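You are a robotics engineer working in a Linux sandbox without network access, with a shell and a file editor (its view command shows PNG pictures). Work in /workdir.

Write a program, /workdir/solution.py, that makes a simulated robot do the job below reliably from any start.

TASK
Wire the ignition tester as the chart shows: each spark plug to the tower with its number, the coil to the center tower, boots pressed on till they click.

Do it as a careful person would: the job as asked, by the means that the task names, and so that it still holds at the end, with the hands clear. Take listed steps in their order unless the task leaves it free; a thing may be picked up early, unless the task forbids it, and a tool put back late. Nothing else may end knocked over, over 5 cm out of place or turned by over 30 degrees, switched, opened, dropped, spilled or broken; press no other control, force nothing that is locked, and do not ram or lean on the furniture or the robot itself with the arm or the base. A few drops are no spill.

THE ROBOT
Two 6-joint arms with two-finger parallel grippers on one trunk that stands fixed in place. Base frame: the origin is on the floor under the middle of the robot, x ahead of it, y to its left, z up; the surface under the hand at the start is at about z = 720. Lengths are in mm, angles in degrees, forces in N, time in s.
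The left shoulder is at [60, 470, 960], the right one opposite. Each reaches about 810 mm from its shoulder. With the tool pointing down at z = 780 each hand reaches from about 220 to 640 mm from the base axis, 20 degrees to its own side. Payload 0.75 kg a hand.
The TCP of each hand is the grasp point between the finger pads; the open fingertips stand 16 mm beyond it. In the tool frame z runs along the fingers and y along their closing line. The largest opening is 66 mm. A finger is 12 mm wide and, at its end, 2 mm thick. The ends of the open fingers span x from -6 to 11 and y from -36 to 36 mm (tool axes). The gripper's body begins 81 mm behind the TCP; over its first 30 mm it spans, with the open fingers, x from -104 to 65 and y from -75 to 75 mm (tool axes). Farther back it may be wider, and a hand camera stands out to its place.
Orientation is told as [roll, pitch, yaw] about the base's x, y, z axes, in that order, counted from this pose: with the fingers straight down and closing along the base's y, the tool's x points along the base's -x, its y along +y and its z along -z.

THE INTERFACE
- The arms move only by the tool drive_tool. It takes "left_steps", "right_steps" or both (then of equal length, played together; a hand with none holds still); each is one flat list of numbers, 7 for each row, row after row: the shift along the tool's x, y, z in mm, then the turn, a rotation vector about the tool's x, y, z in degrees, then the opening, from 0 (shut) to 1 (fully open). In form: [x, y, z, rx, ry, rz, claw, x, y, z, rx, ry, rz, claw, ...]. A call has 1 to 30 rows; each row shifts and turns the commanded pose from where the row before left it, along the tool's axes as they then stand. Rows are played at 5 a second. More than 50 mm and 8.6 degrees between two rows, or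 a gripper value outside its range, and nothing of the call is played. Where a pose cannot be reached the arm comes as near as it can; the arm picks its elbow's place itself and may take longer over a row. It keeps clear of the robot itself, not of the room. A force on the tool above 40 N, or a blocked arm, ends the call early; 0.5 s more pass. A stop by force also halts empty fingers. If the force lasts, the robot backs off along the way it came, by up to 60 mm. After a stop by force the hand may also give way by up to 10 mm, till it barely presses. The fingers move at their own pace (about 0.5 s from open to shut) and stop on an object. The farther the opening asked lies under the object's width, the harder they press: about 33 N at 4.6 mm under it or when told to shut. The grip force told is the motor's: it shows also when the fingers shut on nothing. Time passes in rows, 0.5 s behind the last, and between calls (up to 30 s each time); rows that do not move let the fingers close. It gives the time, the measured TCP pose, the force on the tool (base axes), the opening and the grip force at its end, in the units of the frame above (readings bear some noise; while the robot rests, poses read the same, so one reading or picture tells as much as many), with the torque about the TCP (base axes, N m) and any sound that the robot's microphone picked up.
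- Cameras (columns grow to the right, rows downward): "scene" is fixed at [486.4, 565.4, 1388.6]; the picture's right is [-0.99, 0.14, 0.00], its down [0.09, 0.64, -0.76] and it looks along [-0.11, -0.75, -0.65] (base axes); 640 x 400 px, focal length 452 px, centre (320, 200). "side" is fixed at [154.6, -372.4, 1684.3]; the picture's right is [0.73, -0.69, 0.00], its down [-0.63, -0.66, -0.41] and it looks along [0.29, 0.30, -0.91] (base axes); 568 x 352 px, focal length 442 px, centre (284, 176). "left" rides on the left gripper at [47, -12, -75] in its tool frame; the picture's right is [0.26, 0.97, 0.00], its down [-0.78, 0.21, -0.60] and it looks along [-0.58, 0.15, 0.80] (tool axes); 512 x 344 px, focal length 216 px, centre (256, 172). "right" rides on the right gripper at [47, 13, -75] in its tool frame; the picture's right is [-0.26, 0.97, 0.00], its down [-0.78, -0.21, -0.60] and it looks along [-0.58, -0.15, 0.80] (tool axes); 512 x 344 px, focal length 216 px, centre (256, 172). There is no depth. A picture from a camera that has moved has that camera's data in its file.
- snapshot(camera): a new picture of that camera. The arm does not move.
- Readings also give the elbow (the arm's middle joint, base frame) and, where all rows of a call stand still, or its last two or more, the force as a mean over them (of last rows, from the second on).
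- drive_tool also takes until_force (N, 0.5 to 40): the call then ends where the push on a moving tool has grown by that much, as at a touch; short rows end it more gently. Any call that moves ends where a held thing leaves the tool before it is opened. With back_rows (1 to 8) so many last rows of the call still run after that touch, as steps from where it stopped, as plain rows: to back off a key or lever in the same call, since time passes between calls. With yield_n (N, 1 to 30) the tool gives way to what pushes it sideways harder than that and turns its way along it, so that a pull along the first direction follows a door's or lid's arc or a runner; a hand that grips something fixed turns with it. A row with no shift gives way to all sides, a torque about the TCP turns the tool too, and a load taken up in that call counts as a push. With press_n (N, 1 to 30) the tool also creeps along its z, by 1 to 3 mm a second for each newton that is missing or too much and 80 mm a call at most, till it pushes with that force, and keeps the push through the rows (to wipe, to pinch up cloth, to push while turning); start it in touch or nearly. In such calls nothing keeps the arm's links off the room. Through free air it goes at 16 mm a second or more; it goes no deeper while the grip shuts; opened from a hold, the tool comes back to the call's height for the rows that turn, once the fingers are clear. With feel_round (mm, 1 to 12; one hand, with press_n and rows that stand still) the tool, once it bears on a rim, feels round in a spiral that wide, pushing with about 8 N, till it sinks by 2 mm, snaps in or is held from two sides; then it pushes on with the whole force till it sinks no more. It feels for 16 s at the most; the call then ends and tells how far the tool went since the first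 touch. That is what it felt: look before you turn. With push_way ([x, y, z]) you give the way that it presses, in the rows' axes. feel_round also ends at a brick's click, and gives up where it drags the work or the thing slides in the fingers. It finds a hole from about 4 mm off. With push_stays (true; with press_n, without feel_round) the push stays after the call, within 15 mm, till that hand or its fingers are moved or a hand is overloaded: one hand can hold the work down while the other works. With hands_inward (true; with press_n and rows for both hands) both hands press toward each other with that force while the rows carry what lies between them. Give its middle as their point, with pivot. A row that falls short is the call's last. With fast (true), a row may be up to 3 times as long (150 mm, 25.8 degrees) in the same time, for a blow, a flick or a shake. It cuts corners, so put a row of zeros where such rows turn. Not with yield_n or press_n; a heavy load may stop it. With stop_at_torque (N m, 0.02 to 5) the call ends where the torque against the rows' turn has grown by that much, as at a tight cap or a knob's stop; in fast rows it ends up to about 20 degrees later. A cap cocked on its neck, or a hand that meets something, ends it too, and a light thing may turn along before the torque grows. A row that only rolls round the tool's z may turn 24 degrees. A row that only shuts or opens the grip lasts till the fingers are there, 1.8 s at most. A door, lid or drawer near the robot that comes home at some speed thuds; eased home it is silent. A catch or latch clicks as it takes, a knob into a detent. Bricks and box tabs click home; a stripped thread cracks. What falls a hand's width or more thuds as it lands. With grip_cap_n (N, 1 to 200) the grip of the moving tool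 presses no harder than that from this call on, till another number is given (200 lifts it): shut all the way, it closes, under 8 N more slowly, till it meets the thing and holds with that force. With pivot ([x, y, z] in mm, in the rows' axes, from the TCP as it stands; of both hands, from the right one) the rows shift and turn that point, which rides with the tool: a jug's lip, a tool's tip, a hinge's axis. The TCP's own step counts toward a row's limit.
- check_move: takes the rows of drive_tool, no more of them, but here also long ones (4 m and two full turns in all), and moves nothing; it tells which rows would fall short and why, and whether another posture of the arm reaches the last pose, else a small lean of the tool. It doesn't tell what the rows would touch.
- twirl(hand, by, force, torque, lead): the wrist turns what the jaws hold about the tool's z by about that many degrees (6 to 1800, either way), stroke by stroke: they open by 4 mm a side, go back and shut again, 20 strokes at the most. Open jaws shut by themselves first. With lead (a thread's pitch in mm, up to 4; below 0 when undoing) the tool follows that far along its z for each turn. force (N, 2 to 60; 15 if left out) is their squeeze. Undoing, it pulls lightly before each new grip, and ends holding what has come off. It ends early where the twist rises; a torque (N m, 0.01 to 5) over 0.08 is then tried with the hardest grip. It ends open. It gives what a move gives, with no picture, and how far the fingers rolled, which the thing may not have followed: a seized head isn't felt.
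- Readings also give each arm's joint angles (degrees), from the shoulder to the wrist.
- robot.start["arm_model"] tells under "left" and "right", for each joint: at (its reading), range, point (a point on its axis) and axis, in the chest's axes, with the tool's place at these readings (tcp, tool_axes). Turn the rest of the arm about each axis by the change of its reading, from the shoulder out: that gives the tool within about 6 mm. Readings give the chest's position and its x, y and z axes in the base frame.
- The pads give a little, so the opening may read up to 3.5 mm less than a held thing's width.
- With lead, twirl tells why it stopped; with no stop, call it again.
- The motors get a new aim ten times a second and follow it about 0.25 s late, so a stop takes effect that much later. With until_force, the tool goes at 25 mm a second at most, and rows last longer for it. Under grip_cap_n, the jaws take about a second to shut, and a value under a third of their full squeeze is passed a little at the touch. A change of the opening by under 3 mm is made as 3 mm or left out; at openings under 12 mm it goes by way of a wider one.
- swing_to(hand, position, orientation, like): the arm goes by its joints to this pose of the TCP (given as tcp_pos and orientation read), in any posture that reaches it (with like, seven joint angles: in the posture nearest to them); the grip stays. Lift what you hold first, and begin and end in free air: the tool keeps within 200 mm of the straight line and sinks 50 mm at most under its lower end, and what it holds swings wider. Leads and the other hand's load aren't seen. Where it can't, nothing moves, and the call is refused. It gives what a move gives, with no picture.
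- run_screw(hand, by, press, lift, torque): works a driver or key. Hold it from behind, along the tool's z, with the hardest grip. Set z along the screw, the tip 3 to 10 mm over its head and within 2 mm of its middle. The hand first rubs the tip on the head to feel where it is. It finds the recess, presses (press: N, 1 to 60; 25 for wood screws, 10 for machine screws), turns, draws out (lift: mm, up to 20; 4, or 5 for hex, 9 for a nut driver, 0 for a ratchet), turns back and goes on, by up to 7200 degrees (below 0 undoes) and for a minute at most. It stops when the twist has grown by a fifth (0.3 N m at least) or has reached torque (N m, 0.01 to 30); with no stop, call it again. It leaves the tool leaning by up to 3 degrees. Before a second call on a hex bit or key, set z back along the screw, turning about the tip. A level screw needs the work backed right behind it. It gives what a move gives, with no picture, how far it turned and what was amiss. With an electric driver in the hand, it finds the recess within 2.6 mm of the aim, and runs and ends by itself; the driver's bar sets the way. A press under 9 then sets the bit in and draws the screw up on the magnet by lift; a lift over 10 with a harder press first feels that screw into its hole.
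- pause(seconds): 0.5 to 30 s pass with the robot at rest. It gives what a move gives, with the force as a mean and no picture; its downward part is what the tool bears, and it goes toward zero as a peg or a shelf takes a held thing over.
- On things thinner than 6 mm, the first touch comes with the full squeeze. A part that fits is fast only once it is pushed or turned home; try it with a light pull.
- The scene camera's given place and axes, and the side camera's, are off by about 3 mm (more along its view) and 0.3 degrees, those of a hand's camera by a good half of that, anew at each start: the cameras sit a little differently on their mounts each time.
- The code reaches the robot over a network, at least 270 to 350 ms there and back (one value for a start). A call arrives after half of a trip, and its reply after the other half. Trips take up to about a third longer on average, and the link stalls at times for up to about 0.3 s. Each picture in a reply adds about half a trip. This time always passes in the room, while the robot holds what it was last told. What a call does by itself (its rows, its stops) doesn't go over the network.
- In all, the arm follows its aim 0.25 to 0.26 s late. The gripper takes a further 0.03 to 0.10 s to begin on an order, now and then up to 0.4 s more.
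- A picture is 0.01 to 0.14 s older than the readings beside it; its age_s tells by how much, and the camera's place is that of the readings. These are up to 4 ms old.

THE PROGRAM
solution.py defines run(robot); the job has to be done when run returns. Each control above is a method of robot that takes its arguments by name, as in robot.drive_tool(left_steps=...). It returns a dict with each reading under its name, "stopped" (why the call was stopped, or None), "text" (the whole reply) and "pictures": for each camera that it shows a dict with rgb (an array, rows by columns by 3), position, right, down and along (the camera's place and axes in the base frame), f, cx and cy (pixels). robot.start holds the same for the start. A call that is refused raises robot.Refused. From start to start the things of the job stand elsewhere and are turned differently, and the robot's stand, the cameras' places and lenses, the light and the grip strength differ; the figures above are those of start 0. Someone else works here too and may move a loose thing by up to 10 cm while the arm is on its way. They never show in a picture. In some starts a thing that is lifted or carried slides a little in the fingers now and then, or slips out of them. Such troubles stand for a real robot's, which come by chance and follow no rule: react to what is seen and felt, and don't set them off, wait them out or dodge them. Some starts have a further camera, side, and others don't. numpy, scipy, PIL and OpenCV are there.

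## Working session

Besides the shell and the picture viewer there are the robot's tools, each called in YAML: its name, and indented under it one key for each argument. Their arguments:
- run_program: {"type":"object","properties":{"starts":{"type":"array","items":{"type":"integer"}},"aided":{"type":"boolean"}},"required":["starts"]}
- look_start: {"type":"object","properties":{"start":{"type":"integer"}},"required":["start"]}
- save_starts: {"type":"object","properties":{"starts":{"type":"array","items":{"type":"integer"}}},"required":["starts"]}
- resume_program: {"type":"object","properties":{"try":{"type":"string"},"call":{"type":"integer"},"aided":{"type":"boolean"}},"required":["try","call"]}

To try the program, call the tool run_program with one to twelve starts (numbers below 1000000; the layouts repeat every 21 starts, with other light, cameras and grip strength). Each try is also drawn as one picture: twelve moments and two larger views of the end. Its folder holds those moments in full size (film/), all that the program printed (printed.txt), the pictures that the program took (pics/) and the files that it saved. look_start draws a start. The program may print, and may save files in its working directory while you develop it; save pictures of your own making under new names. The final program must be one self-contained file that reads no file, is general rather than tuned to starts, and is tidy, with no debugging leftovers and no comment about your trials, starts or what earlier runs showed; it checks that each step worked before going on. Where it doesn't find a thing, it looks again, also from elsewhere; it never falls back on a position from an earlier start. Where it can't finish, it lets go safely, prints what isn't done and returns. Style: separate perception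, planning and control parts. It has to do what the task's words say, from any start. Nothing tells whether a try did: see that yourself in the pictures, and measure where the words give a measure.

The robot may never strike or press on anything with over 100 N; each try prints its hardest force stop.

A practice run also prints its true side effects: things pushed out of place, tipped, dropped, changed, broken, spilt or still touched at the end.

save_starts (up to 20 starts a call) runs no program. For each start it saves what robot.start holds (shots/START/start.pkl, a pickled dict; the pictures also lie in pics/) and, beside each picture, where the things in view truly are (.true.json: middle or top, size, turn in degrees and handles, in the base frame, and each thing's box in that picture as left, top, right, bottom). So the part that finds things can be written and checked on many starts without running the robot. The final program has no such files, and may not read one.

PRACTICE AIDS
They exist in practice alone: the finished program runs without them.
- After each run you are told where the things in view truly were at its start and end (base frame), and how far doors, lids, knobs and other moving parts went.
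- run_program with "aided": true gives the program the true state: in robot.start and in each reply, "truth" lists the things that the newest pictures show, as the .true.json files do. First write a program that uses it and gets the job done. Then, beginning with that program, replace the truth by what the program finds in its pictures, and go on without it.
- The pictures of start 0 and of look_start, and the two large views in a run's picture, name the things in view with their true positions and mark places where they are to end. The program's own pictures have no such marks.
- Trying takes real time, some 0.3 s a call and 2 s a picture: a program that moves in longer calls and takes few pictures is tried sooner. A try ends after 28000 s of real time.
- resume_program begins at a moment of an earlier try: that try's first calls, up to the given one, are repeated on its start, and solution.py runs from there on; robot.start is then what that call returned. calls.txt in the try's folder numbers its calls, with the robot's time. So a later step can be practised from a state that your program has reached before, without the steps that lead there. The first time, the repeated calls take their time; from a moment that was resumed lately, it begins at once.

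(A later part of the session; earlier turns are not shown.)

```bash
cd /workdir && cat src/a_geom.py src/b_shapes.py src/c_models.py src/d_vision.py
```

```text
import copy
import functools

import cv2
import numpy as np
from scipy.spatial.transform import Rotation
import sys; sys.path.insert(0, '/workdir'); from devlog import note, keep  # DEV

# ----------------------------------------------------------------------------
# Geometry. Poses are 4 x 4 matrices, lengths are in mm, angles in degrees.
# ----------------------------------------------------------------------------

EX, EY, EZ = np.eye(3)
TOOL_DOWN = np.diag([-1.0, 1.0, -1.0])


def unit(v):
    v = np.asarray(v, float)
    return v / (np.linalg.norm(v, axis=-1, keepdims=True) + 1e-12)


def norm(v):
    return np.linalg.norm(v, axis=-1)


def turn(vector):
    """Rotation matrix of a rotation vector."""
    return cv2.Rodrigues(np.radians(np.asarray(vector, float)))[0]


def turn_about(axis, angles):
    """Rotation matrices about the x, y or z axis (0, 1 or 2)."""
    cos, sin = np.cos(np.radians(angles)), np.sin(np.radians(angles))
    i, j = (axis + 1) % 3, (axis + 2) % 3
    result = np.zeros(np.shape(angles) + (3, 3))
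    result[..., axis, axis] = 1
    result[..., i, i], result[..., i, j], result[..., j, i], result[..., j, j] = cos, -sin, sin, cos
    return result


def turn_vector(matrix):
    return Rotation.from_matrix(matrix).as_rotvec(degrees=True)


def angle_between(a, b):
    return np.degrees(np.arccos(np.clip(np.sum(unit(a) * unit(b), -1), -1, 1)))


def wrap(angle):
    return (angle + 180.0) % 360.0 - 180.0


def bearing(angle):
    return np.array([np.cos(np.radians(angle)), np.sin(np.radians(angle)), 0.0])


def pose(rotation=np.eye(3), position=(0, 0, 0)):
    result = np.zeros(np.shape(rotation)[:-2] + (4, 4))
    result[..., :3, :3], result[..., :3, 3], result[..., 3, 3] = rotation, position, 1
    return result


def invert(frame):
    return pose(frame[:3, :3].T, -frame[:3, :3].T @ frame[:3, 3])


def apply(frame, points):
    return np.asarray(points, float) @ frame[:3, :3].T + frame[:3, 3]


def shifted(frame, shift):
    return pose(frame[:3, :3], frame[:3, 3] + shift)


def nudged(frame, step):
    """The frame shifted by step[:3] and turned about its origin by step[3:], in the outer axes."""
    return pose(turn(step[3:]) @ frame[:3, :3], frame[:3, 3] + step[:3])


def difference(start, end):
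    """The step for which nudged(start, step) is end."""
    return np.r_[end[:3, 3] - start[:3, 3], turn_vector(end[:3, :3] @ start[:3, :3].T)]


def tool_pose(position, orientation):
    """The pose of a tool from its place and its roll, pitch and yaw."""
    return pose(Rotation.from_euler("xyz", orientation, degrees=True).as_matrix() @ TOOL_DOWN, position)
from a_geom import *  # DEV


class Part:
    """A convex solid between two rings of corners, with the look of its surface."""

    def __init__(self, low, high, look):
        self.look, self.sides = look, len(low)
        self.corners = np.vstack([low, high]).astype(float)
        low, high = self.corners[:self.sides], self.corners[self.sides:]
        i = np.arange(self.sides)
        j, n = np.roll(i, -1), self.sides
        normals = unit(np.vstack([np.cross(high[j] - low[i], high[i] - low[j]),
                                  np.cross(low[n // 3] - low[0], low[2 * n // 3] - low[0]),
                                  np.cross(high[n // 3] - high[0], high[2 * n // 3] - high[0])]))
        anchors = np.vstack([low, low[0], high[0]])
        self.normals = normals * np.sign(np.sum((anchors - self.corners.mean(0)) * normals, 1))[:, None]
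        self.offsets = (self.corners @ self.normals.T).max(0)
        self.edges = np.r_[np.c_[i, j], np.c_[i + n, j + n], np.c_[j, j + n]]
        self.faces = np.r_[np.c_[i, 0 * i + n], np.c_[i, 0 * i + n + 1], np.c_[i, j]]
        self.sharp = np.sum(self.normals[self.faces[:, 0]] * self.normals[self.faces[:, 1]], 1) < 0.3

    def placed(self, frame, look=None):
        corners = apply(frame, self.corners)
        return Part(corners[:self.sides], corners[self.sides:], look or self.look)

    def depth_along(self, eye, rays):
        """Where the rays from the eye enter the solid; infinite where they miss it."""
        slope = rays @ self.normals.T
        t = (self.offsets - self.normals @ eye) / np.where(np.abs(slope) < 1e-9, 1e-9, slope)
        enter = np.where(slope < 0, t, 0.0).max(1)
        return np.where(enter < np.where(slope >= 0, t, np.inf).min(1), enter, np.inf)

    def distance(self, points):
        """Distance from the solid; a little too small beside its edges, negative inside."""
        return (points @ self.normals.T - self.offsets).max(-1)


def box(xs, ys, zs, look):
    ring = np.array([[xs[0], ys[0]], [xs[1], ys[0]], [xs[1], ys[1]], [xs[0], ys[1]]])
    return Part(np.c_[ring, [zs[0]] * 4], np.c_[ring, [zs[1]] * 4], look)


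def lathe(centre, profile, look, sides=20):
    """The solids of a profile of (height, radius) pairs turned about an upright axis."""
    angles = np.arange(sides) * 2 * np.pi / sides
    circle = np.c_[np.cos(angles), np.sin(angles)] * 2 / (1 + np.cos(np.pi / sides))
    rings = [np.c_[np.add(centre, circle * radius), [height] * sides] for height, radius in profile]
    return [Part(a, b, look) for a, b in zip(rings, rings[1:]) if a[0, 2] != b[0, 2]]
from b_shapes import *  # DEV

# The bench frame has its origin on the table under the middle of the distributor cap,
# x toward the chart, y toward the coil and z up.

FIRING_ORDER = "15426378"
TOWER_TIP, PLUG_TIP = 136.0, 83.0
POST_TIPS = {"tower " + name: np.r_[-44 * bearing(45 * k)[:2], TOWER_TIP] for k, name in enumerate(FIRING_ORDER)}
POST_TIPS["center tower"] = np.array([0.0, 0.0, TOWER_TIP])
POST_TIPS.update({f"plug {k + 1}": np.array([0.0, -129.5 - 50 * k, PLUG_TIP]) for k in range(4)})
COIL_MOUTH = np.array([0.0, 150.0, 119.0])
PLATE_TOP = 6.0

BOOT_LENGTH, BOOT_RADIUS, CABLE_RADIUS = 52.0, 9.0, 4.0
BOOT_PROFILE = [(0.5, 8.87), (37, 8.87), (BOOT_LENGTH, 5.0)]


def boot_frame(mouth, way):
    """The frame of a boot: its origin is the middle of its mouth, and its z runs back toward the cable."""
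    z = -unit(way)
    x = unit(np.cross(EX if abs(z[0]) < 0.9 else EY, z))
    return pose(np.stack([x, np.cross(z, x), z], 1), mouth)


def boot_parts(frame=np.eye(4), look="dark"):
    return [part.placed(frame) for part in lathe((0, 0), BOOT_PROFILE, look)]


def tester_parts():
    parts = [box((-55, 69.5), (-334, 205), (0, PLATE_TOP), "plate"),
             box((-30, 15), (-306, -102), (PLATE_TOP, 40.6), "block")]
    parts += lathe((0, 0), [(68.8, 58.8), (103, 56.2), (108, 50.4)], "red", 40)
    parts += lathe((0, 0), [(PLATE_TOP, 30), (62, 45), (62, 58), (68.8, 58)], "screen")
    parts += [rod((25, -27, 50), (45, -50, 50), 6), rod((45, -50, 50), (62, -69, 50), 21)]
    parts += lathe(COIL_MOUTH[:2], [(PLATE_TOP, 27), (110.6, 27)], "coil", 24)
    for name, (x, y, z) in POST_TIPS.items():
        if "plug" in name:
            parts.append(box((-30.3, -30), (y - 11, y + 11), (12, 36.3), "label"))
            parts += lathe((x, y), [(40.6, 8.4), (49, 8.4), (49, 7.4), (55, 7.4)], "steel", 12)
            parts += lathe((x, y), [(55, 5.5), (62.5, 5.5), (62.5, 5), (75.3, 5), (77.3, 3.8)], "china", 12)
        else:
            parts += lathe((x, y), [(108, 8.4), (115, 7.4), (115, 4.9), (130, 4.9)], "red", 12)
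        parts += lathe((x, y), [(z - 6, 3.25), (z - 1.2, 3.25), (z, 2)], "steel", 12)
    return parts + boot_parts(boot_frame(COIL_MOUTH, -EZ))


def finger_parts(opening, look="screen"):
    """The two fingers in the tool frame."""
    parts = []
    for side in (-1, 1):
        place = lambda ring: np.array(ring, float) * [1, side, 1] + [0, side * opening / 2, 0]
        parts.append(Part(place([[9, 0, 17.5], [9, 2.5, 17.5], [2, 2.5, 12.5], [2, 0, 12.5]]),
                          place([[24.5, 3, -52], [24.5, 36, -52], [-22, 36, -62], [-22, 0, -62]]), look))
        knuckle = [[26 + 7 * np.cos(a), 0, -53 + 7 * np.sin(a)] for a in np.arange(10) * np.pi / 5]
        parts.append(Part(place(np.add(knuckle, [0, 4, 0])), place(np.add(knuckle, [0, 37, 0])), look))
        parts.append(Part(place([[26, 3, -55], [26, 39, -55], [-22, 39, -58], [-22, 0, -58]]),
                          place([[12, 0, -73], [12, 39, -73], [-22, 39, -73], [-22, 0, -73]]), look))
    return parts


def wrist_parts(look="screen"):
    """The gripper behind its fingers, in the tool frame: rail, camera, motor and the bracket on its back."""
    return [box((-23, 23), (-75, 75), (-102, -72), look), box((23, 62), (-25, 25), (-90, -68), look),
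            box((-40, 26), (-27, 27), (-200, -102), look), box((-114, -40), (-23, 23), (-134, -90), look)]


def rod(start, end, radius, look="screen"):
    frame = boot_frame(start, np.subtract(start, end))
    return lathe((0, 0), [(0, radius), (norm(np.subtract(end, start)), radius)], look, 8)[0].placed(frame)


def pad_parts(opening):
    return [box((-6, 6), sorted((side * opening / 2, side * (opening / 2 + 2.5))), (-10, 16), "screen")
            for side in (-1, 1)]
from b_shapes import *  # DEV


class Picture:
    """One picture with its pinhole model. A camera pose has the axes right, down, along."""

    def __init__(self, data):
        self.rgb = np.asarray(data["rgb"], np.float32)
        self.height, self.width = self.rgb.shape[:2]
        self.focal, self.centre = data["f"], np.array([data["cx"], data["cy"]]) - 0.5
        axes = np.array([data["right"], data["down"], data["along"]]).T
        self.told = pose(Rotation.from_matrix(axes).as_matrix(), data["position"])
        self.camera = self.told
        smooth = cv2.GaussianBlur(self.rgb, (0, 0), 0.6)
        red, green, blue = np.moveaxis(np.log(smooth + 8), 2, 0)
        self.red = np.clip((red - green - 0.42) / 0.38, 0, 1)
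        self.linear = cv2.GaussianBlur((self.rgb / 255) ** 2.2, (0, 0), 0.6)
        self.tones = np.dstack([(red + green + blue) / 3, 1.5 * (red - green), 1.5 * (green - blue)])

    def project(self, points, camera):
        local = (np.asarray(points, float) - camera[:3, 3]) @ camera[:3, :3]
        return local[..., :2] / np.maximum(local[..., 2:], 1e-3) * self.focal + self.centre

    def rays(self, pixels, camera):
        flat = (np.asarray(pixels, float) - self.centre) / self.focal
        return unit(np.concatenate([flat, np.ones(flat.shape[:-1] + (1,))], -1) @ camera[:3, :3].T)

    def shows(self, points, camera, border=3):
        pixels = self.project(points, camera)
        ahead = (np.asarray(points, float) - camera[:3, 3]) @ camera[:3, 2] > 15
        return ahead & np.all((pixels > border) & (pixels < [self.width - 1 - border, self.height - 1 - border]), -1)

    @staticmethod
    def read(image, pixels):
        pixels = np.asarray(pixels, np.float32)
        if not pixels.size:
            return np.zeros(pixels.shape[:-1] + image.shape[2:], np.float32)
        grid = pixels.reshape(len(pixels), -1, 2)
        values = cv2.remap(image, grid[..., 0], grid[..., 1], cv2.INTER_LINEAR, borderMode=cv2.BORDER_REPLICATE)
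        return values.reshape(pixels.shape[:-1] + image.shape[2:])


def first_hits(parts, picture, camera, pixels):
    """For each pixel the index of the nearest part (-1 for none) and its distance."""
    rays, eye = picture.rays(pixels, camera), camera[:3, 3]
    index, depth = np.full(len(pixels), -1), np.full(len(pixels), np.inf)
    columns, rows = np.ascontiguousarray(pixels.T)
    for k, part in enumerate(parts):
        if ((part.corners - eye) @ camera[:3, 2]).max() < 5:
            continue
        corners = picture.project(part.corners, camera)
        (left, top), (right, bottom) = corners.min(0), corners.max(0)
        near = np.flatnonzero((columns >= left) & (columns <= right) & (rows >= top) & (rows <= bottom))
        if len(near):
            t = part.depth_along(eye, rays[near])
            nearer = t < depth[near]
            index[near[nearer]], depth[near[nearer]] = k, t[nearer]
    return index, depth


class Outline:
    """Points on the visible edges of some parts, with their outward directions in the picture."""

    def __init__(self, parts, screens, picture, camera, spacing=3.0):
        eye, found = camera[:3, 3], []
        for k, part in enumerate(parts):
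            front = (part.normals @ eye > part.offsets)[part.faces]
            rim = front[:, 0] != front[:, 1]
            chosen = np.flatnonzero(rim | (front[:, 0] & part.sharp))
            found.append(np.c_[part.corners[part.edges[chosen]].reshape(-1, 6), [k] * len(chosen), rim[chosen], chosen])
        found = np.vstack(found)
        a, b = found[:, :3], found[:, 3:6]
        length = norm(np.cross(b - a, unit((a + b) / 2 - eye))) / norm((a + b) / 2 - eye) * picture.focal
        total = np.cumsum(length)
        marks = np.arange(spacing / 2, total[-1], spacing)
        edge = np.searchsorted(total, marks)
        share = 1 - (total[edge] - marks) / length[edge]
        points = a[edge] + (b - a)[edge] * share[:, None]
        seen = picture.shows(points, camera)
        edge, points, share = edge[seen], points[seen], share[seen]
        owner, rim = found[edge, 6].astype(int), found[edge, 7] > 0
        pixels = picture.project(points, camera)
        along = unit(picture.project(points + unit(b - a)[edge] * 0.2, camera) - pixels)
        normals = np.c_[along[:, 1], -along[:, 0]]
        middles = picture.project(np.array([part.corners.mean(0) for part in parts]), camera)
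        normals *= np.sign(np.sum((pixels - middles[owner]) * normals, 1))[:, None]
        everything = list(parts) + list(screens)
        hits, depths = first_hits(everything, picture, camera, np.r_[pixels - 0.3 * normals, pixels + 2 * normals])
        looks = np.array([part.look for part in everything] + ["none"])
        count, distance = len(pixels), norm(points - eye)
        inner, outer = looks[hits[:count]], looks[hits[count:]]
        step = depths[count:] - distance
        keep = (hits[:count] == owner) & (inner != "screen") & (outer != "screen") & (step > -3)
        keep &= (inner != outer) | (rim & (step > 8) & (inner != "dark")) | (~rim & (inner == "block"))
        self.points, self.normals = points[keep], normals[keep]
        self.inner, self.outer = inner[keep], outer[keep]
        self.debug = np.c_[owner, found[edge, 8], share][keep]  # DEV

    def thinned(self, most):
        few, every = copy.copy(self), int(np.ceil(len(self.points) / most))
        few.points, few.normals = self.points[::every], self.normals[::every]
        few.inner, few.outer = self.inner[::every], self.outer[::every]
        return few

    def contrast(self, picture, pixels, blur=1):
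        """How much each of the pixels (points x places x 2) looks like its point's edge: 0 to 1."""
        tones = picture.tones if blur == 1 else cv2.GaussianBlur(picture.tones, (0, 0), 0.6 * blur)
        n = self.normals[:, None] * blur
        t = n[..., ::-1] * [1, -1]
        inside, outside = pixels - 0.8 * n, pixels + 0.8 * n
        across = picture.read(tones, outside) - picture.read(tones, inside)
        along = picture.read(tones, pixels + 0.8 * t) - picture.read(tones, pixels - 0.8 * t)
        strength = np.maximum(norm(across) - 1.5 * norm(along), 0)
        score = strength / (strength + 0.15)
        red_in, red_out = (picture.read(picture.red, pixels + side * (1 + 1 / blur) * n) for side in (-1, 1))
        is_red, on_red = (self.inner == "red")[:, None], (self.outer == "red")[:, None]
        score *= np.where(is_red, 0.15 + 0.85 * red_in, 1 - 0.7 * red_in)
        score *= np.where(on_red, 0.15 + 0.85 * red_out, 1 - 0.5 * red_out)
        score *= np.where((self.inner == "dark")[:, None] & (across[..., 0] < 0), 0.1, 1)
        return score

    def match(self, picture, pixels, reach):
        """For each point the offset along its normal of the likeliest edge, and that edge's contrast."""
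        steps = np.arange(-reach - 1.25, reach + 1.3, 0.5)
        n = self.normals[:, None]
        line = pixels[:, None] + steps[None, :, None] * n
        profile = sum(picture.read(picture.linear, line + side * n[..., ::-1] * [1, -1]) for side in (-0.8, 0, 0.8))
        slope = norm(profile[:, 3:] - profile[:, :-3])
        a, b, c = slope[:, :-2], slope[:, 1:-1], slope[:, 2:]
        offsets = (steps[2:-3] + 0.25) + np.clip(0.25 * (a - c) / np.minimum(a - 2 * b + c, -1e-9), -0.3, 0.3)
        score = self.contrast(picture, pixels[:, None] + offsets[..., None] * n) * ((b >= a) & (b >= c))
        best = (score * np.exp(-0.5 * (offsets / (0.7 * reach)) ** 2)).argmax(1)
        rows = np.arange(len(best))
        return offsets[rows, best], np.where(score[rows, best] > 0.12, score[rows, best], 0)


class Fit:
    """Aligns the outline of some parts with a picture.

    view(x) is the camera's pose among the parts for the unknowns x, each of which is expected to lie
    within about -1 to 1. Blinds are parts fixed to the camera that hide what is behind them.
    """

    EDGE_NOISE = 1.5

    def __init__(self, picture, parts, view, unknowns, blinds=(), tries=8):
        self.picture, self.parts, self.view, self.blinds = picture, parts, view, blinds
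        self.x = np.zeros(unknowns)
        self.information = np.zeros((unknowns, unknowns))
        self.quality, self.count = 0.0, 0
        outline = self._outline(self.x)
        if len(outline.points) >= 12:
            guesses = [self._refine(outline, x, (6, 4, 2.5)) for x in self._search(outline, tries)]
            self.x = max(guesses, key=lambda x: self._merit(outline, x))
            for reach in (4, 2):
                outline = self._outline(self.x)
                if len(outline.points) >= 12:
                    self.x = self._refine(outline, self.x, (reach, 2))
                    offsets, scores = outline.match(picture, picture.project(outline.points, view(self.x)), 2)
                    agree = (scores > 0.2) & (np.abs(offsets) < 1)
                    self.quality, self.count = agree.mean(), agree.sum()
        self.outline, self.camera = outline, view(self.x)

    def _outline(self, x):
        camera = self.view(x)
        return Outline(self.parts, [part.placed(camera) for part in self.blinds], self.picture, camera)

    def _linearise(self, points, x):
        pixels = self.picture.project(points, self.view(x))
        slopes = [self.picture.project(points, self.view(x + 0.01 * e)) - pixels for e in np.eye(len(x))]
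        return pixels, np.stack(slopes, 2) / 0.01

    def _search(self, outline, tries):
        """Starting values: the best of many draws, judged on a blurred picture."""
        few = outline.thinned(160)
        pixels, slopes = self._linearise(few.points, self.x)
        metric = np.einsum("pik,pil->kl", slopes, slopes) / len(pixels)
        wander = np.sqrt(np.trace(metric))
        if wander < 1.5:
            return [self.x]
        random = np.random.default_rng(0)
        draws = random.normal(size=(int(np.clip(wander ** 2 * 12, 200, 3000)), len(self.x))) * 1.3
        for blur, scatter in ((3, 0.35), (2, 0.15), (1.5, 0)):
            contrast = few.contrast(self.picture, pixels[:, None] + np.einsum("pik,dk->pdi", slopes, draws), blur)
            merit = contrast.mean(0) - 0.003 * np.sum(draws ** 2, 1)
            best = []
            while len(best) < (tries if scatter == 0 else 3 * tries) and merit.max() > -np.inf:
                best.append(draws[merit.argmax()])
                apart = draws - best[-1]
                merit[np.einsum("dk,kl,dl->d", apart, metric, apart) < (1.2 * blur) ** 2] = -np.inf
            draws = np.vstack([best] + [x + scatter * random.normal(size=(40, len(x))) for x in best])
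        return [self.x] + best

    def _refine(self, outline, x, reaches):
        for reach in reaches:
            pixels, slopes = self._linearise(outline.points, x)
            offsets, scores = outline.match(self.picture, pixels, reach)
            rows, step = np.einsum("pi,pik->pk", outline.normals, slopes), np.zeros(len(x))
            for _ in range(5):
                weights = scores / (1 + ((offsets - rows @ step) / (0.35 * reach)) ** 2) ** 2 / self.EDGE_NOISE ** 2
                self.information = rows.T @ (rows * weights[:, None])
                step = np.linalg.solve(self.information + np.eye(len(x)), rows.T @ (weights * offsets) - x)
            x = x + step
        return x

    def _merit(self, outline, x):
        offsets, scores = outline.match(self.picture, self.picture.project(outline.points, self.view(x)), 2)
        return np.mean(scores * np.exp(-0.5 * offsets ** 2)) - 0.003 * x @ x
```

```bash
cd /workdir && cat src/e_survey.py
```

```text
from c_models import *  # DEV
from d_vision import *  # DEV

TABLE_HEIGHT = 720.0
CABLE_LENGTHS = {"yellow": 400.0, "blue": 384.0}


def find_tester(picture):
    """The bench frame in the base frame and the quality of its fit; the red cap gives the places to try."""
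    red = cv2.morphologyEx((picture.red > 0.6).astype(np.uint8), cv2.MORPH_CLOSE, np.ones((5, 5), np.uint8))
    _, _, boxes, _ = cv2.connectedComponentsWithStats(red)
    eye, parts, best = picture.told[:3, 3], tester_parts(), (None, 0.0)
    spread = np.array([12, 12, 5, 0.5, 0.5, 3.0])
    for left, top, width, height, area in boxes[1:]:
        ray = picture.rays([left + width / 2, top + height / 2], picture.told)
        distance = (TABLE_HEIGHT + 98 - eye[2]) / min(ray[2], -1e-3)
        place, size = eye + ray * distance, np.sqrt(area) * distance / picture.focal
        if 60 < size < 150 and 300 < place[0] < 750 and abs(place[1]) < 400:
            for yaw in (0, -8, 8, -16, 16, -24, 24):
                guess = pose(turn(EZ * yaw), [place[0], place[1], TABLE_HEIGHT])
                fit = Fit(picture, parts, lambda x: invert(nudged(guess, x * spread)) @ picture.told, 6)
                if fit.count > 80 and fit.quality > best[1]:
                    best = nudged(guess, fit.x * spread), fit.quality
                if best[1] > 0.65:
                    return best
    return best


def place_fixed_camera(picture, base, landmarks, screens):
    """Correct a fixed camera's told pose by its view of the tester."""
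    told, spread = base @ picture.told, np.array([4, 4, 4, 0.4, 0.4, 0.4])
    blinds = [part.placed(invert(told)) for part in screens]
    fit = Fit(picture, landmarks, lambda x: nudged(told, x * spread), 6, blinds)
    picture.camera, picture.placed = fit.camera, fit.quality > 0.42 and fit.count > 80
    return picture.placed


def fit_boot(picture, guess, spread, opening):
    """A boot's frame in the tool frame from a hand's picture, and the quality of the fit.

    The spread gives the doubt of the guess: along the boot, along the closing line, across both,
    and its turns about the last two.
    """
    way, middle = -guess[:3, 2], pose(position=EZ * BOOT_LENGTH / 2)
    axes = np.stack([way, unit(np.cross(np.cross(way, EY), way)), unit(np.cross(way, EY))], 1)

    def frame(x):
        step = x * spread
        return nudged(guess @ middle, np.r_[axes @ step[:3], axes[:, 1:] @ step[3:]]) @ invert(middle)

    blinds = [part.placed(invert(picture.mount)) for part in finger_parts(opening)]
    fit = Fit(picture, boot_parts(), lambda x: invert(frame(x)) @ picture.mount, 5, blinds)
    return frame(fit.x), fit.quality if fit.count >= 20 else 0.0


class View:
    """A placed picture, reduced to how deep each pixel lies within the patches of each colour."""

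    def __init__(self, picture, solids):
        self.picture, self.camera = picture, picture.camera
        grid = np.stack(np.meshgrid(np.arange(0, picture.width, 2), np.arange(0, picture.height, 2)), -1) + 0.5
        pixels, size = grid.reshape(-1, 2), (picture.width, picture.height)
        index, depth = first_hits(solids, picture, self.camera, pixels)
        looks = np.array([part.look for part in solids] + ["none"])[index]
        spread = lambda values: cv2.resize(values.reshape(grid.shape[:2]).astype(np.float32), size,
                                           interpolation=cv2.INTER_NEAREST)
        self.horizon = cv2.erode(spread(np.where(looks == "plate", 1e4, np.minimum(depth, 1e4))), np.ones((3, 3)))
        rays = picture.rays(pixels, self.camera)
        ground = self.camera[:3, 3] + rays * self.camera[2, 3] / np.maximum(-rays[:, 2:], 1e-3)
        table = (looks == "none") & (np.abs(ground[:, 0] + 60) < 150) & (np.abs(ground[:, 1] + 50) < 350)
        masks = self._patches(picture, spread(table) > 0, spread(looks == "plate") > 0)
        shade = (norm(ground[:, :2]) < 64) | (norm(ground[:, :2] - COIL_MOUTH[:2]) < 40)
        masks["murk"] = spread(np.isin(looks, ("coil", "dark", "screen")) | (looks == "plate") & shade) > 0
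        self.inside = {name: self._signed_distance(mask, name == "boot") for name, mask in masks.items()}

    @staticmethod
    def _patches(picture, table, plate):
        """The colours are judged against the table's wood, which cancels the camera's cast."""
        wooden = table & (picture.tones[..., 1] + picture.tones[..., 2] > 0.45)
        wood = np.median(picture.tones[wooden if wooden.sum() > 200 else ~plate], 0)
        light, red, green = np.moveaxis(picture.tones - wood, 2, 0)
        ridge = cv2.morphologyEx(green, cv2.MORPH_TOPHAT, np.ones((7, 7), np.uint8))
        yellow = ((green > 0.45) | (green > 0.2) & (ridge > 0.33)) & (red < 0.4) & (light > -1.5)
        blue = (red + green < -1.2) & (light > -1.9)
        dark = ((light < -0.3) & (red + green < -0.35) | (light < -1.1)) & (red < 0.4) & ~blue & ~yellow
        if plate.sum() > 50:
            dimmer, warmer = np.median(light[plate]) - light, red + green - np.median((red + green)[plate])
            warmer = cv2.GaussianBlur(np.clip(warmer, -0.15, 0.15), (0, 0), 1.0)
            on_plate = (warmer + 0.15 * dimmer > 0.07) & (dimmer > -0.12) & ~blue & ~yellow
            dark = np.where(plate, on_plate, dark)
        return {"yellow": yellow, "blue": blue, "dark": dark, "boot": yellow | blue | dark}

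    @staticmethod
    def _signed_distance(mask, close):
        mask = mask.astype(np.uint8)
        if close:
            mask = cv2.morphologyEx(mask, cv2.MORPH_CLOSE, np.ones((3, 3), np.uint8))
        within, without = (cv2.distanceTransform(m, cv2.DIST_L2, 5) for m in (mask, 1 - mask))
        return np.clip(np.where(mask, within - 0.5, 0.5 - without), -60, 60).astype(np.float32)

    def sample(self, points, *names):
        """How well each point is seen, the mm per pixel there, and how many mm within each patch it appears."""
        local = (points - self.camera[:3, 3].astype(points.dtype)) @ self.camera[:3, :3].astype(points.dtype)
        scale = np.maximum(local[:, 2], 1) / self.picture.focal
        u, v = (local[:, k] / scale + self.picture.centre[k] for k in (0, 1))
        seen = (local[:, 2] > 30) & (u > 1) & (u < self.picture.width - 2) & (v > 1) & (v < self.picture.height - 2)
        i, j = np.where(seen, v, 0), np.where(seen, u, 0)
        row, column = i.astype(np.int32), j.astype(np.int32)
        seen &= self.horizon[row, column] ** 2 > np.einsum("ij,ij->i", local, local)
        down, across, values = i - row, j - column, []
        for image in (self.inside[name] for name in names):
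            upper = image[row, column] * (1 - across) + image[row, column + 1] * across
            lower = image[row + 1, column] * (1 - across) + image[row + 1, column + 1] * across
            values.append((upper * (1 - down) + lower * down) * scale)
        return (seen * np.clip(2.1 - 0.6 * scale, 0.35, 1), scale, *values)

    def cable_vote(self, points, colour, reach):
        """The weight of this view, and its vote: from 1 within reach of a cable's middle to -1.5 far from it."""
        weight, scale, inside, dark = self.sample(points, colour, "dark")
        off = np.maximum(CABLE_RADIUS - 0.7 * scale - inside - reach, 0) / (1.5 + 0.8 * scale)
        vote = 2.5 * np.exp(-0.5 * off ** 2) - 1.5
        return weight, weight * np.where(dark > 0, np.maximum(vote, -0.6), vote)

    def boot_vote(self, points, radius):
        """The same for a boot's axis. Darkness in front of a known dark thing says little."""
        weight, scale, inside, dark, murk = self.sample(points, "boot", "dark", "murk")
        weight = weight * np.where((murk > -1) & (dark > 0), 0.15, 1)
        off = np.maximum(radius - 0.9 * scale - inside, 0) / (2.5 + 0.8 * scale)
        vote = 2.5 * np.exp(-0.5 * off ** 2) - 1.5
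        return weight, weight * np.where(dark > 0, vote, np.minimum(vote, -0.3))


class Boot:
    """A boot: the middle of its mouth, the way that the mouth points, and its post if it is seated.

    A survey adds its cable's path, the boot at the other end, and how sure that pairing is.
    """

    def __init__(self, mouth, way, colour, score=1.0, post=None):
        self.colour, self.score, self.post = colour, score, post
        self.path, self.mate, self.margin, self.support = np.zeros((0, 3)), None, 0.0, 0.0
        self.place(mouth, way)

    def place(self, mouth, way):
        """Set the pose; a boot that is nearly flat on the table is taken to lie on it."""
        middle = mouth - BOOT_LENGTH / 2 * way
        self.lying = middle[2] < BOOT_RADIUS + 3.5 and abs(way[2]) < 0.16
        if self.lying:
            middle, way = np.r_[middle[:2], BOOT_RADIUS], unit(way * [1, 1, 0])
        self.middle, self.way = middle, way
        self.mouth, self.tail = middle + BOOT_LENGTH / 2 * way, middle - BOOT_LENGTH / 2 * way

    def axis(self, count=7):
        return np.linspace(self.mouth - 5 * self.way, self.tail + 8 * self.way, count)


def sphere_points(count):
    k = np.arange(count) + 0.5
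    z, angle = 1 - 2 * k / count, k * np.pi * (3 - np.sqrt(5))
    return np.c_[np.sqrt(1 - z * z) * np.cos(angle), np.sqrt(1 - z * z) * np.sin(angle), z]


class Survey:
    """Cables and loose boots in space, from several views. Seated boots are among the views' solids."""

    LOW, HIGH, CELL = np.array([-270.0, -440, 4]), np.array([180.0, 340, 400]), 4.0
    BODY = np.array([[5, 5.5], [13, 8], [21, 8.5], [29, 8.5], [37, 8.5], [44, 8]])

    STRIDE = 8.0
    TURNS = np.array([[0, 0]] + [[size * np.cos(a), size * np.sin(a)] for k, size in enumerate((0.1, 0.22, 0.42))
                                 for a in (np.arange(6) + k / 2) * np.pi / 3])

    def __init__(self, views, seated):
        self.views, self.seated = views, seated
        self.cables = self._carve()
        self.boots = self._find_boots()
        for colour in self.cables:
            self._pair([boot for boot in seated + self.boots if boot.colour == colour])

    def _poll(self, points, vote):
        """The mean vote of the views that see each point; few views count for less."""
        flat = points.reshape(-1, 3)
        seen, votes = np.sum([vote(view, flat) for view in self.views], 0)
        return (votes / np.maximum(seen, 2.5)).reshape(points.shape[:-1])

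    def cable_score(self, points, colour, reach=0.0):
        return self._poll(points, lambda view, flat: view.cable_vote(flat, colour, reach))

    def _carve(self):
        """For each colour the cells of a grid that look like cable from all sides."""
        axes = [np.arange(a, b, 3 * self.CELL, dtype=np.float32) for a, b in zip(self.LOW + self.CELL, self.HIGH)]
        coarse = np.stack(np.meshgrid(*axes), -1).reshape(-1, 3)
        eighths = np.stack(np.meshgrid(*[[-self.CELL, 0, self.CELL]] * 3), -1).reshape(-1, 3)
        cables = {}
        for colour in ("yellow", "blue"):
            cells = (coarse[self.cable_score(coarse, colour, 9.0) > 0.55][:, None] + eighths).reshape(-1, 3)
            cables[colour] = cells[self.cable_score(cells, colour, 1.5) > 0.65]
        return cables

    def boot_score(self, tails, ways, colour):
        """How well a dark body ahead of each tail and a cable behind it agree with the views."""
        body = tails[:, None] + self.BODY[:, :1] * ways[:, None]
        radii = np.tile(self.BODY[:, 1], len(tails))
        dark = self._poll(body, lambda view, flat: view.boot_vote(flat, radii)).mean(1)
        cable = self.cable_score(tails[:, None] - np.array([[4], [9], [15]]) * ways[:, None], colour, 0.7).mean(1)
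        mouths = tails + BOOT_LENGTH * ways
        sunk = np.maximum(BOOT_RADIUS * norm(ways[:, :2]) - 1.5 - mouths[:, 2], 0) + np.maximum(4 - tails[:, 2], 0)
        return 0.65 * dark + 0.35 * cable - 0.1 * sunk * (mouths[:, 0] > -200)

    def _find_boots(self):
        found, directions, random = [], sphere_points(160), np.random.default_rng(0)
        for colour, cells in self.cables.items():
            tails, ways = np.repeat(cells, len(directions), 0), np.tile(directions, (len(cells), 1))
            middles = np.round((tails + 28 * ways) / self.CELL).astype(np.int64)
            keys, first, back = np.unique(middles @ [1 << 40, 1 << 20, 1], return_index=True, return_inverse=True)
            dark = self._poll(middles[first] * self.CELL, lambda view, flat: view.boot_vote(flat, 5.5))
            likely = (dark[back] > 0.35) & (middles[:, 2] > 0)
            tails, ways = tails[likely], ways[likely]
            scores = self.boot_score(tails, ways, colour) if len(tails) else np.zeros(0)
            for _ in range(24):
                if not len(scores) or scores.max() < 0.15:
                    break
                tail, way = tails[scores.argmax()], ways[scores.argmax()]
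                scores[(norm(tails - tail) < 12) & (ways @ way > 0.85)] = -1
                for size in (3, 2.2, 1.5, 1, 0.6):
                    tried = tail + size * np.r_[[[0, 0, 0]], random.normal(size=(120, 3))]
                    aims = unit(tail + 45 * way + size * np.r_[[[0, 0, 0]], random.normal(size=(120, 3))] - tried)
                    merit = self.boot_score(tried, aims, colour)
                    top = np.argsort(-merit)[:5]
                    tail, way = tried[top].mean(0), unit(aims[top].mean(0))
                found.append(Boot(tail + BOOT_LENGTH * way, way, colour, merit.max()))
                scores[(norm(tails - tail) < 12) & (ways @ way > 0.85)] = -1
        boots, solids = [], tester_parts()[1:]
        solids += [rod(boot.mouth, boot.tail + 10 * EZ, BOOT_RADIUS + 4) for boot in self.seated]
        for boot in sorted(found, key=lambda boot: -boot.score):
            free = min(part.distance(boot.axis()).min() for part in solids) > 2
            if boot.score > 0.55 and free and all(norm(boot.axis()[:, None] - b.axis()).min() > 10 for b in boots):
                boots.append(boot)
        return boots

    def _pair(self, boots):
        """Join the boots two by two so that the cables between them are the likeliest as a whole."""
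        traces = [self._trace(boot, boots) for boot in boots]
        merits = np.array([[merit for merit, _ in trace] for trace in traces]).reshape(len(boots), len(boots))
        alone = np.diag(merits)
        trust = np.array([5.0 if boot.post else 22 * min(boot.score - 0.88, 0) for boot in boots])
        gains = np.maximum(merits, merits.T) - (alone[:, None] + alone) / 2 + trust[:, None] + trust
        np.fill_diagonal(gains, 0)

        def best(free, barred=None):
            if not free:
                return 0.0, []
            first, options = free[0], [best(free[1:], barred)]
            for other in free[1:]:
                if gains[first, other] > 0 and {first, other} != barred:
                    total, pairs = best([k for k in free[1:] if k != other], barred)
                    options.append((total + gains[first, other], pairs + [(first, other)]))
            return max(options)

        total, pairs = best(list(range(len(boots))))
        for k, boot in enumerate(boots):
            boot.path, boot.mate = traces[k][k][1], None
        for a, b in pairs:
            a, b = (a, b) if merits[a, b] >= merits[b, a] else (b, a)
            boots[a].path, boots[b].path = traces[a][b][1], traces[a][b][1][::-1]
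            boots[a].mate, boots[b].mate = boots[b], boots[a]
            boots[a].margin = boots[b].margin = total - best(list(range(len(boots))), {a, b})[0]
        for boot in boots:
            boot.support = self.cable_score(boot.path, boot.colour).mean()

    def _trace(self, boot, ends):
        """A beam search over smooth paths of a cable's length: the best one from this boot to each end.

        The entry for the boot itself is the best path that ends nowhere.
        """
        paths, ways, scores = boot.tail[None, None], -boot.way[None], np.zeros(1)
        steps = int(CABLE_LENGTHS[boot.colour] / self.STRIDE)
        best = [(-np.inf, None)] * len(ends)
        for step in range(1, steps + 5):
            first = unit(np.cross(ways, np.where(np.abs(ways[:, 2:]) < 0.9, EZ, EX)))
            turned = unit(ways[:, None] + self.TURNS @ np.stack([first, np.cross(ways, first)], 1))
            points = paths[:, -1:] + self.STRIDE * turned
            gains = self.cable_score(points, boot.colour) - 5 * np.sum(self.TURNS ** 2, 1)
            totals = (scores[:, None] + gains - 0.3 * np.maximum(3 - points[..., 2], 0)).ravel()
            points, turned = points.reshape(-1, 3), turned.reshape(-1, 3)
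            kept = self._varied(points, turned, totals)
            paths = np.concatenate([paths[kept // len(self.TURNS)], points[kept, None]], 1)
            ways, scores = turned[kept], totals[kept]
            for k, end in enumerate(ends if step >= steps - 4 else ()):
                merit = scores + 0.8 * (steps - step) - ((step - steps) / 2) ** 2
                if end is boot:
                    merit = merit - 12
                else:
                    merit = merit - (norm(paths[:, -1] - end.tail) / 6) ** 2 - (angle_between(ways, end.way) / 25) ** 2
                if merit.max() > best[k][0]:
                    best[k] = merit.max(), paths[merit.argmax()]
        return best

    @staticmethod
    def _varied(points, ways, scores, width=200):
        """The best paths, with few of them in any one place so that rivals stay in the race."""
        order = np.argsort(-scores)
        cell = lambda values: np.floor(values).astype(np.int64) @ (1021 ** np.arange(values.shape[1]))
        order = order[np.sort(np.unique(cell(np.c_[points[order] / 3, ways[order] / 0.2]), return_index=True)[1])]
        places = cell(points[order] / 9)
        grouped = np.argsort(places, kind="stable")
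        rank = np.arange(len(order)) - np.searchsorted(places[grouped], places[grouped])
        return order[np.sort(grouped[rank < 14])][:width]
```

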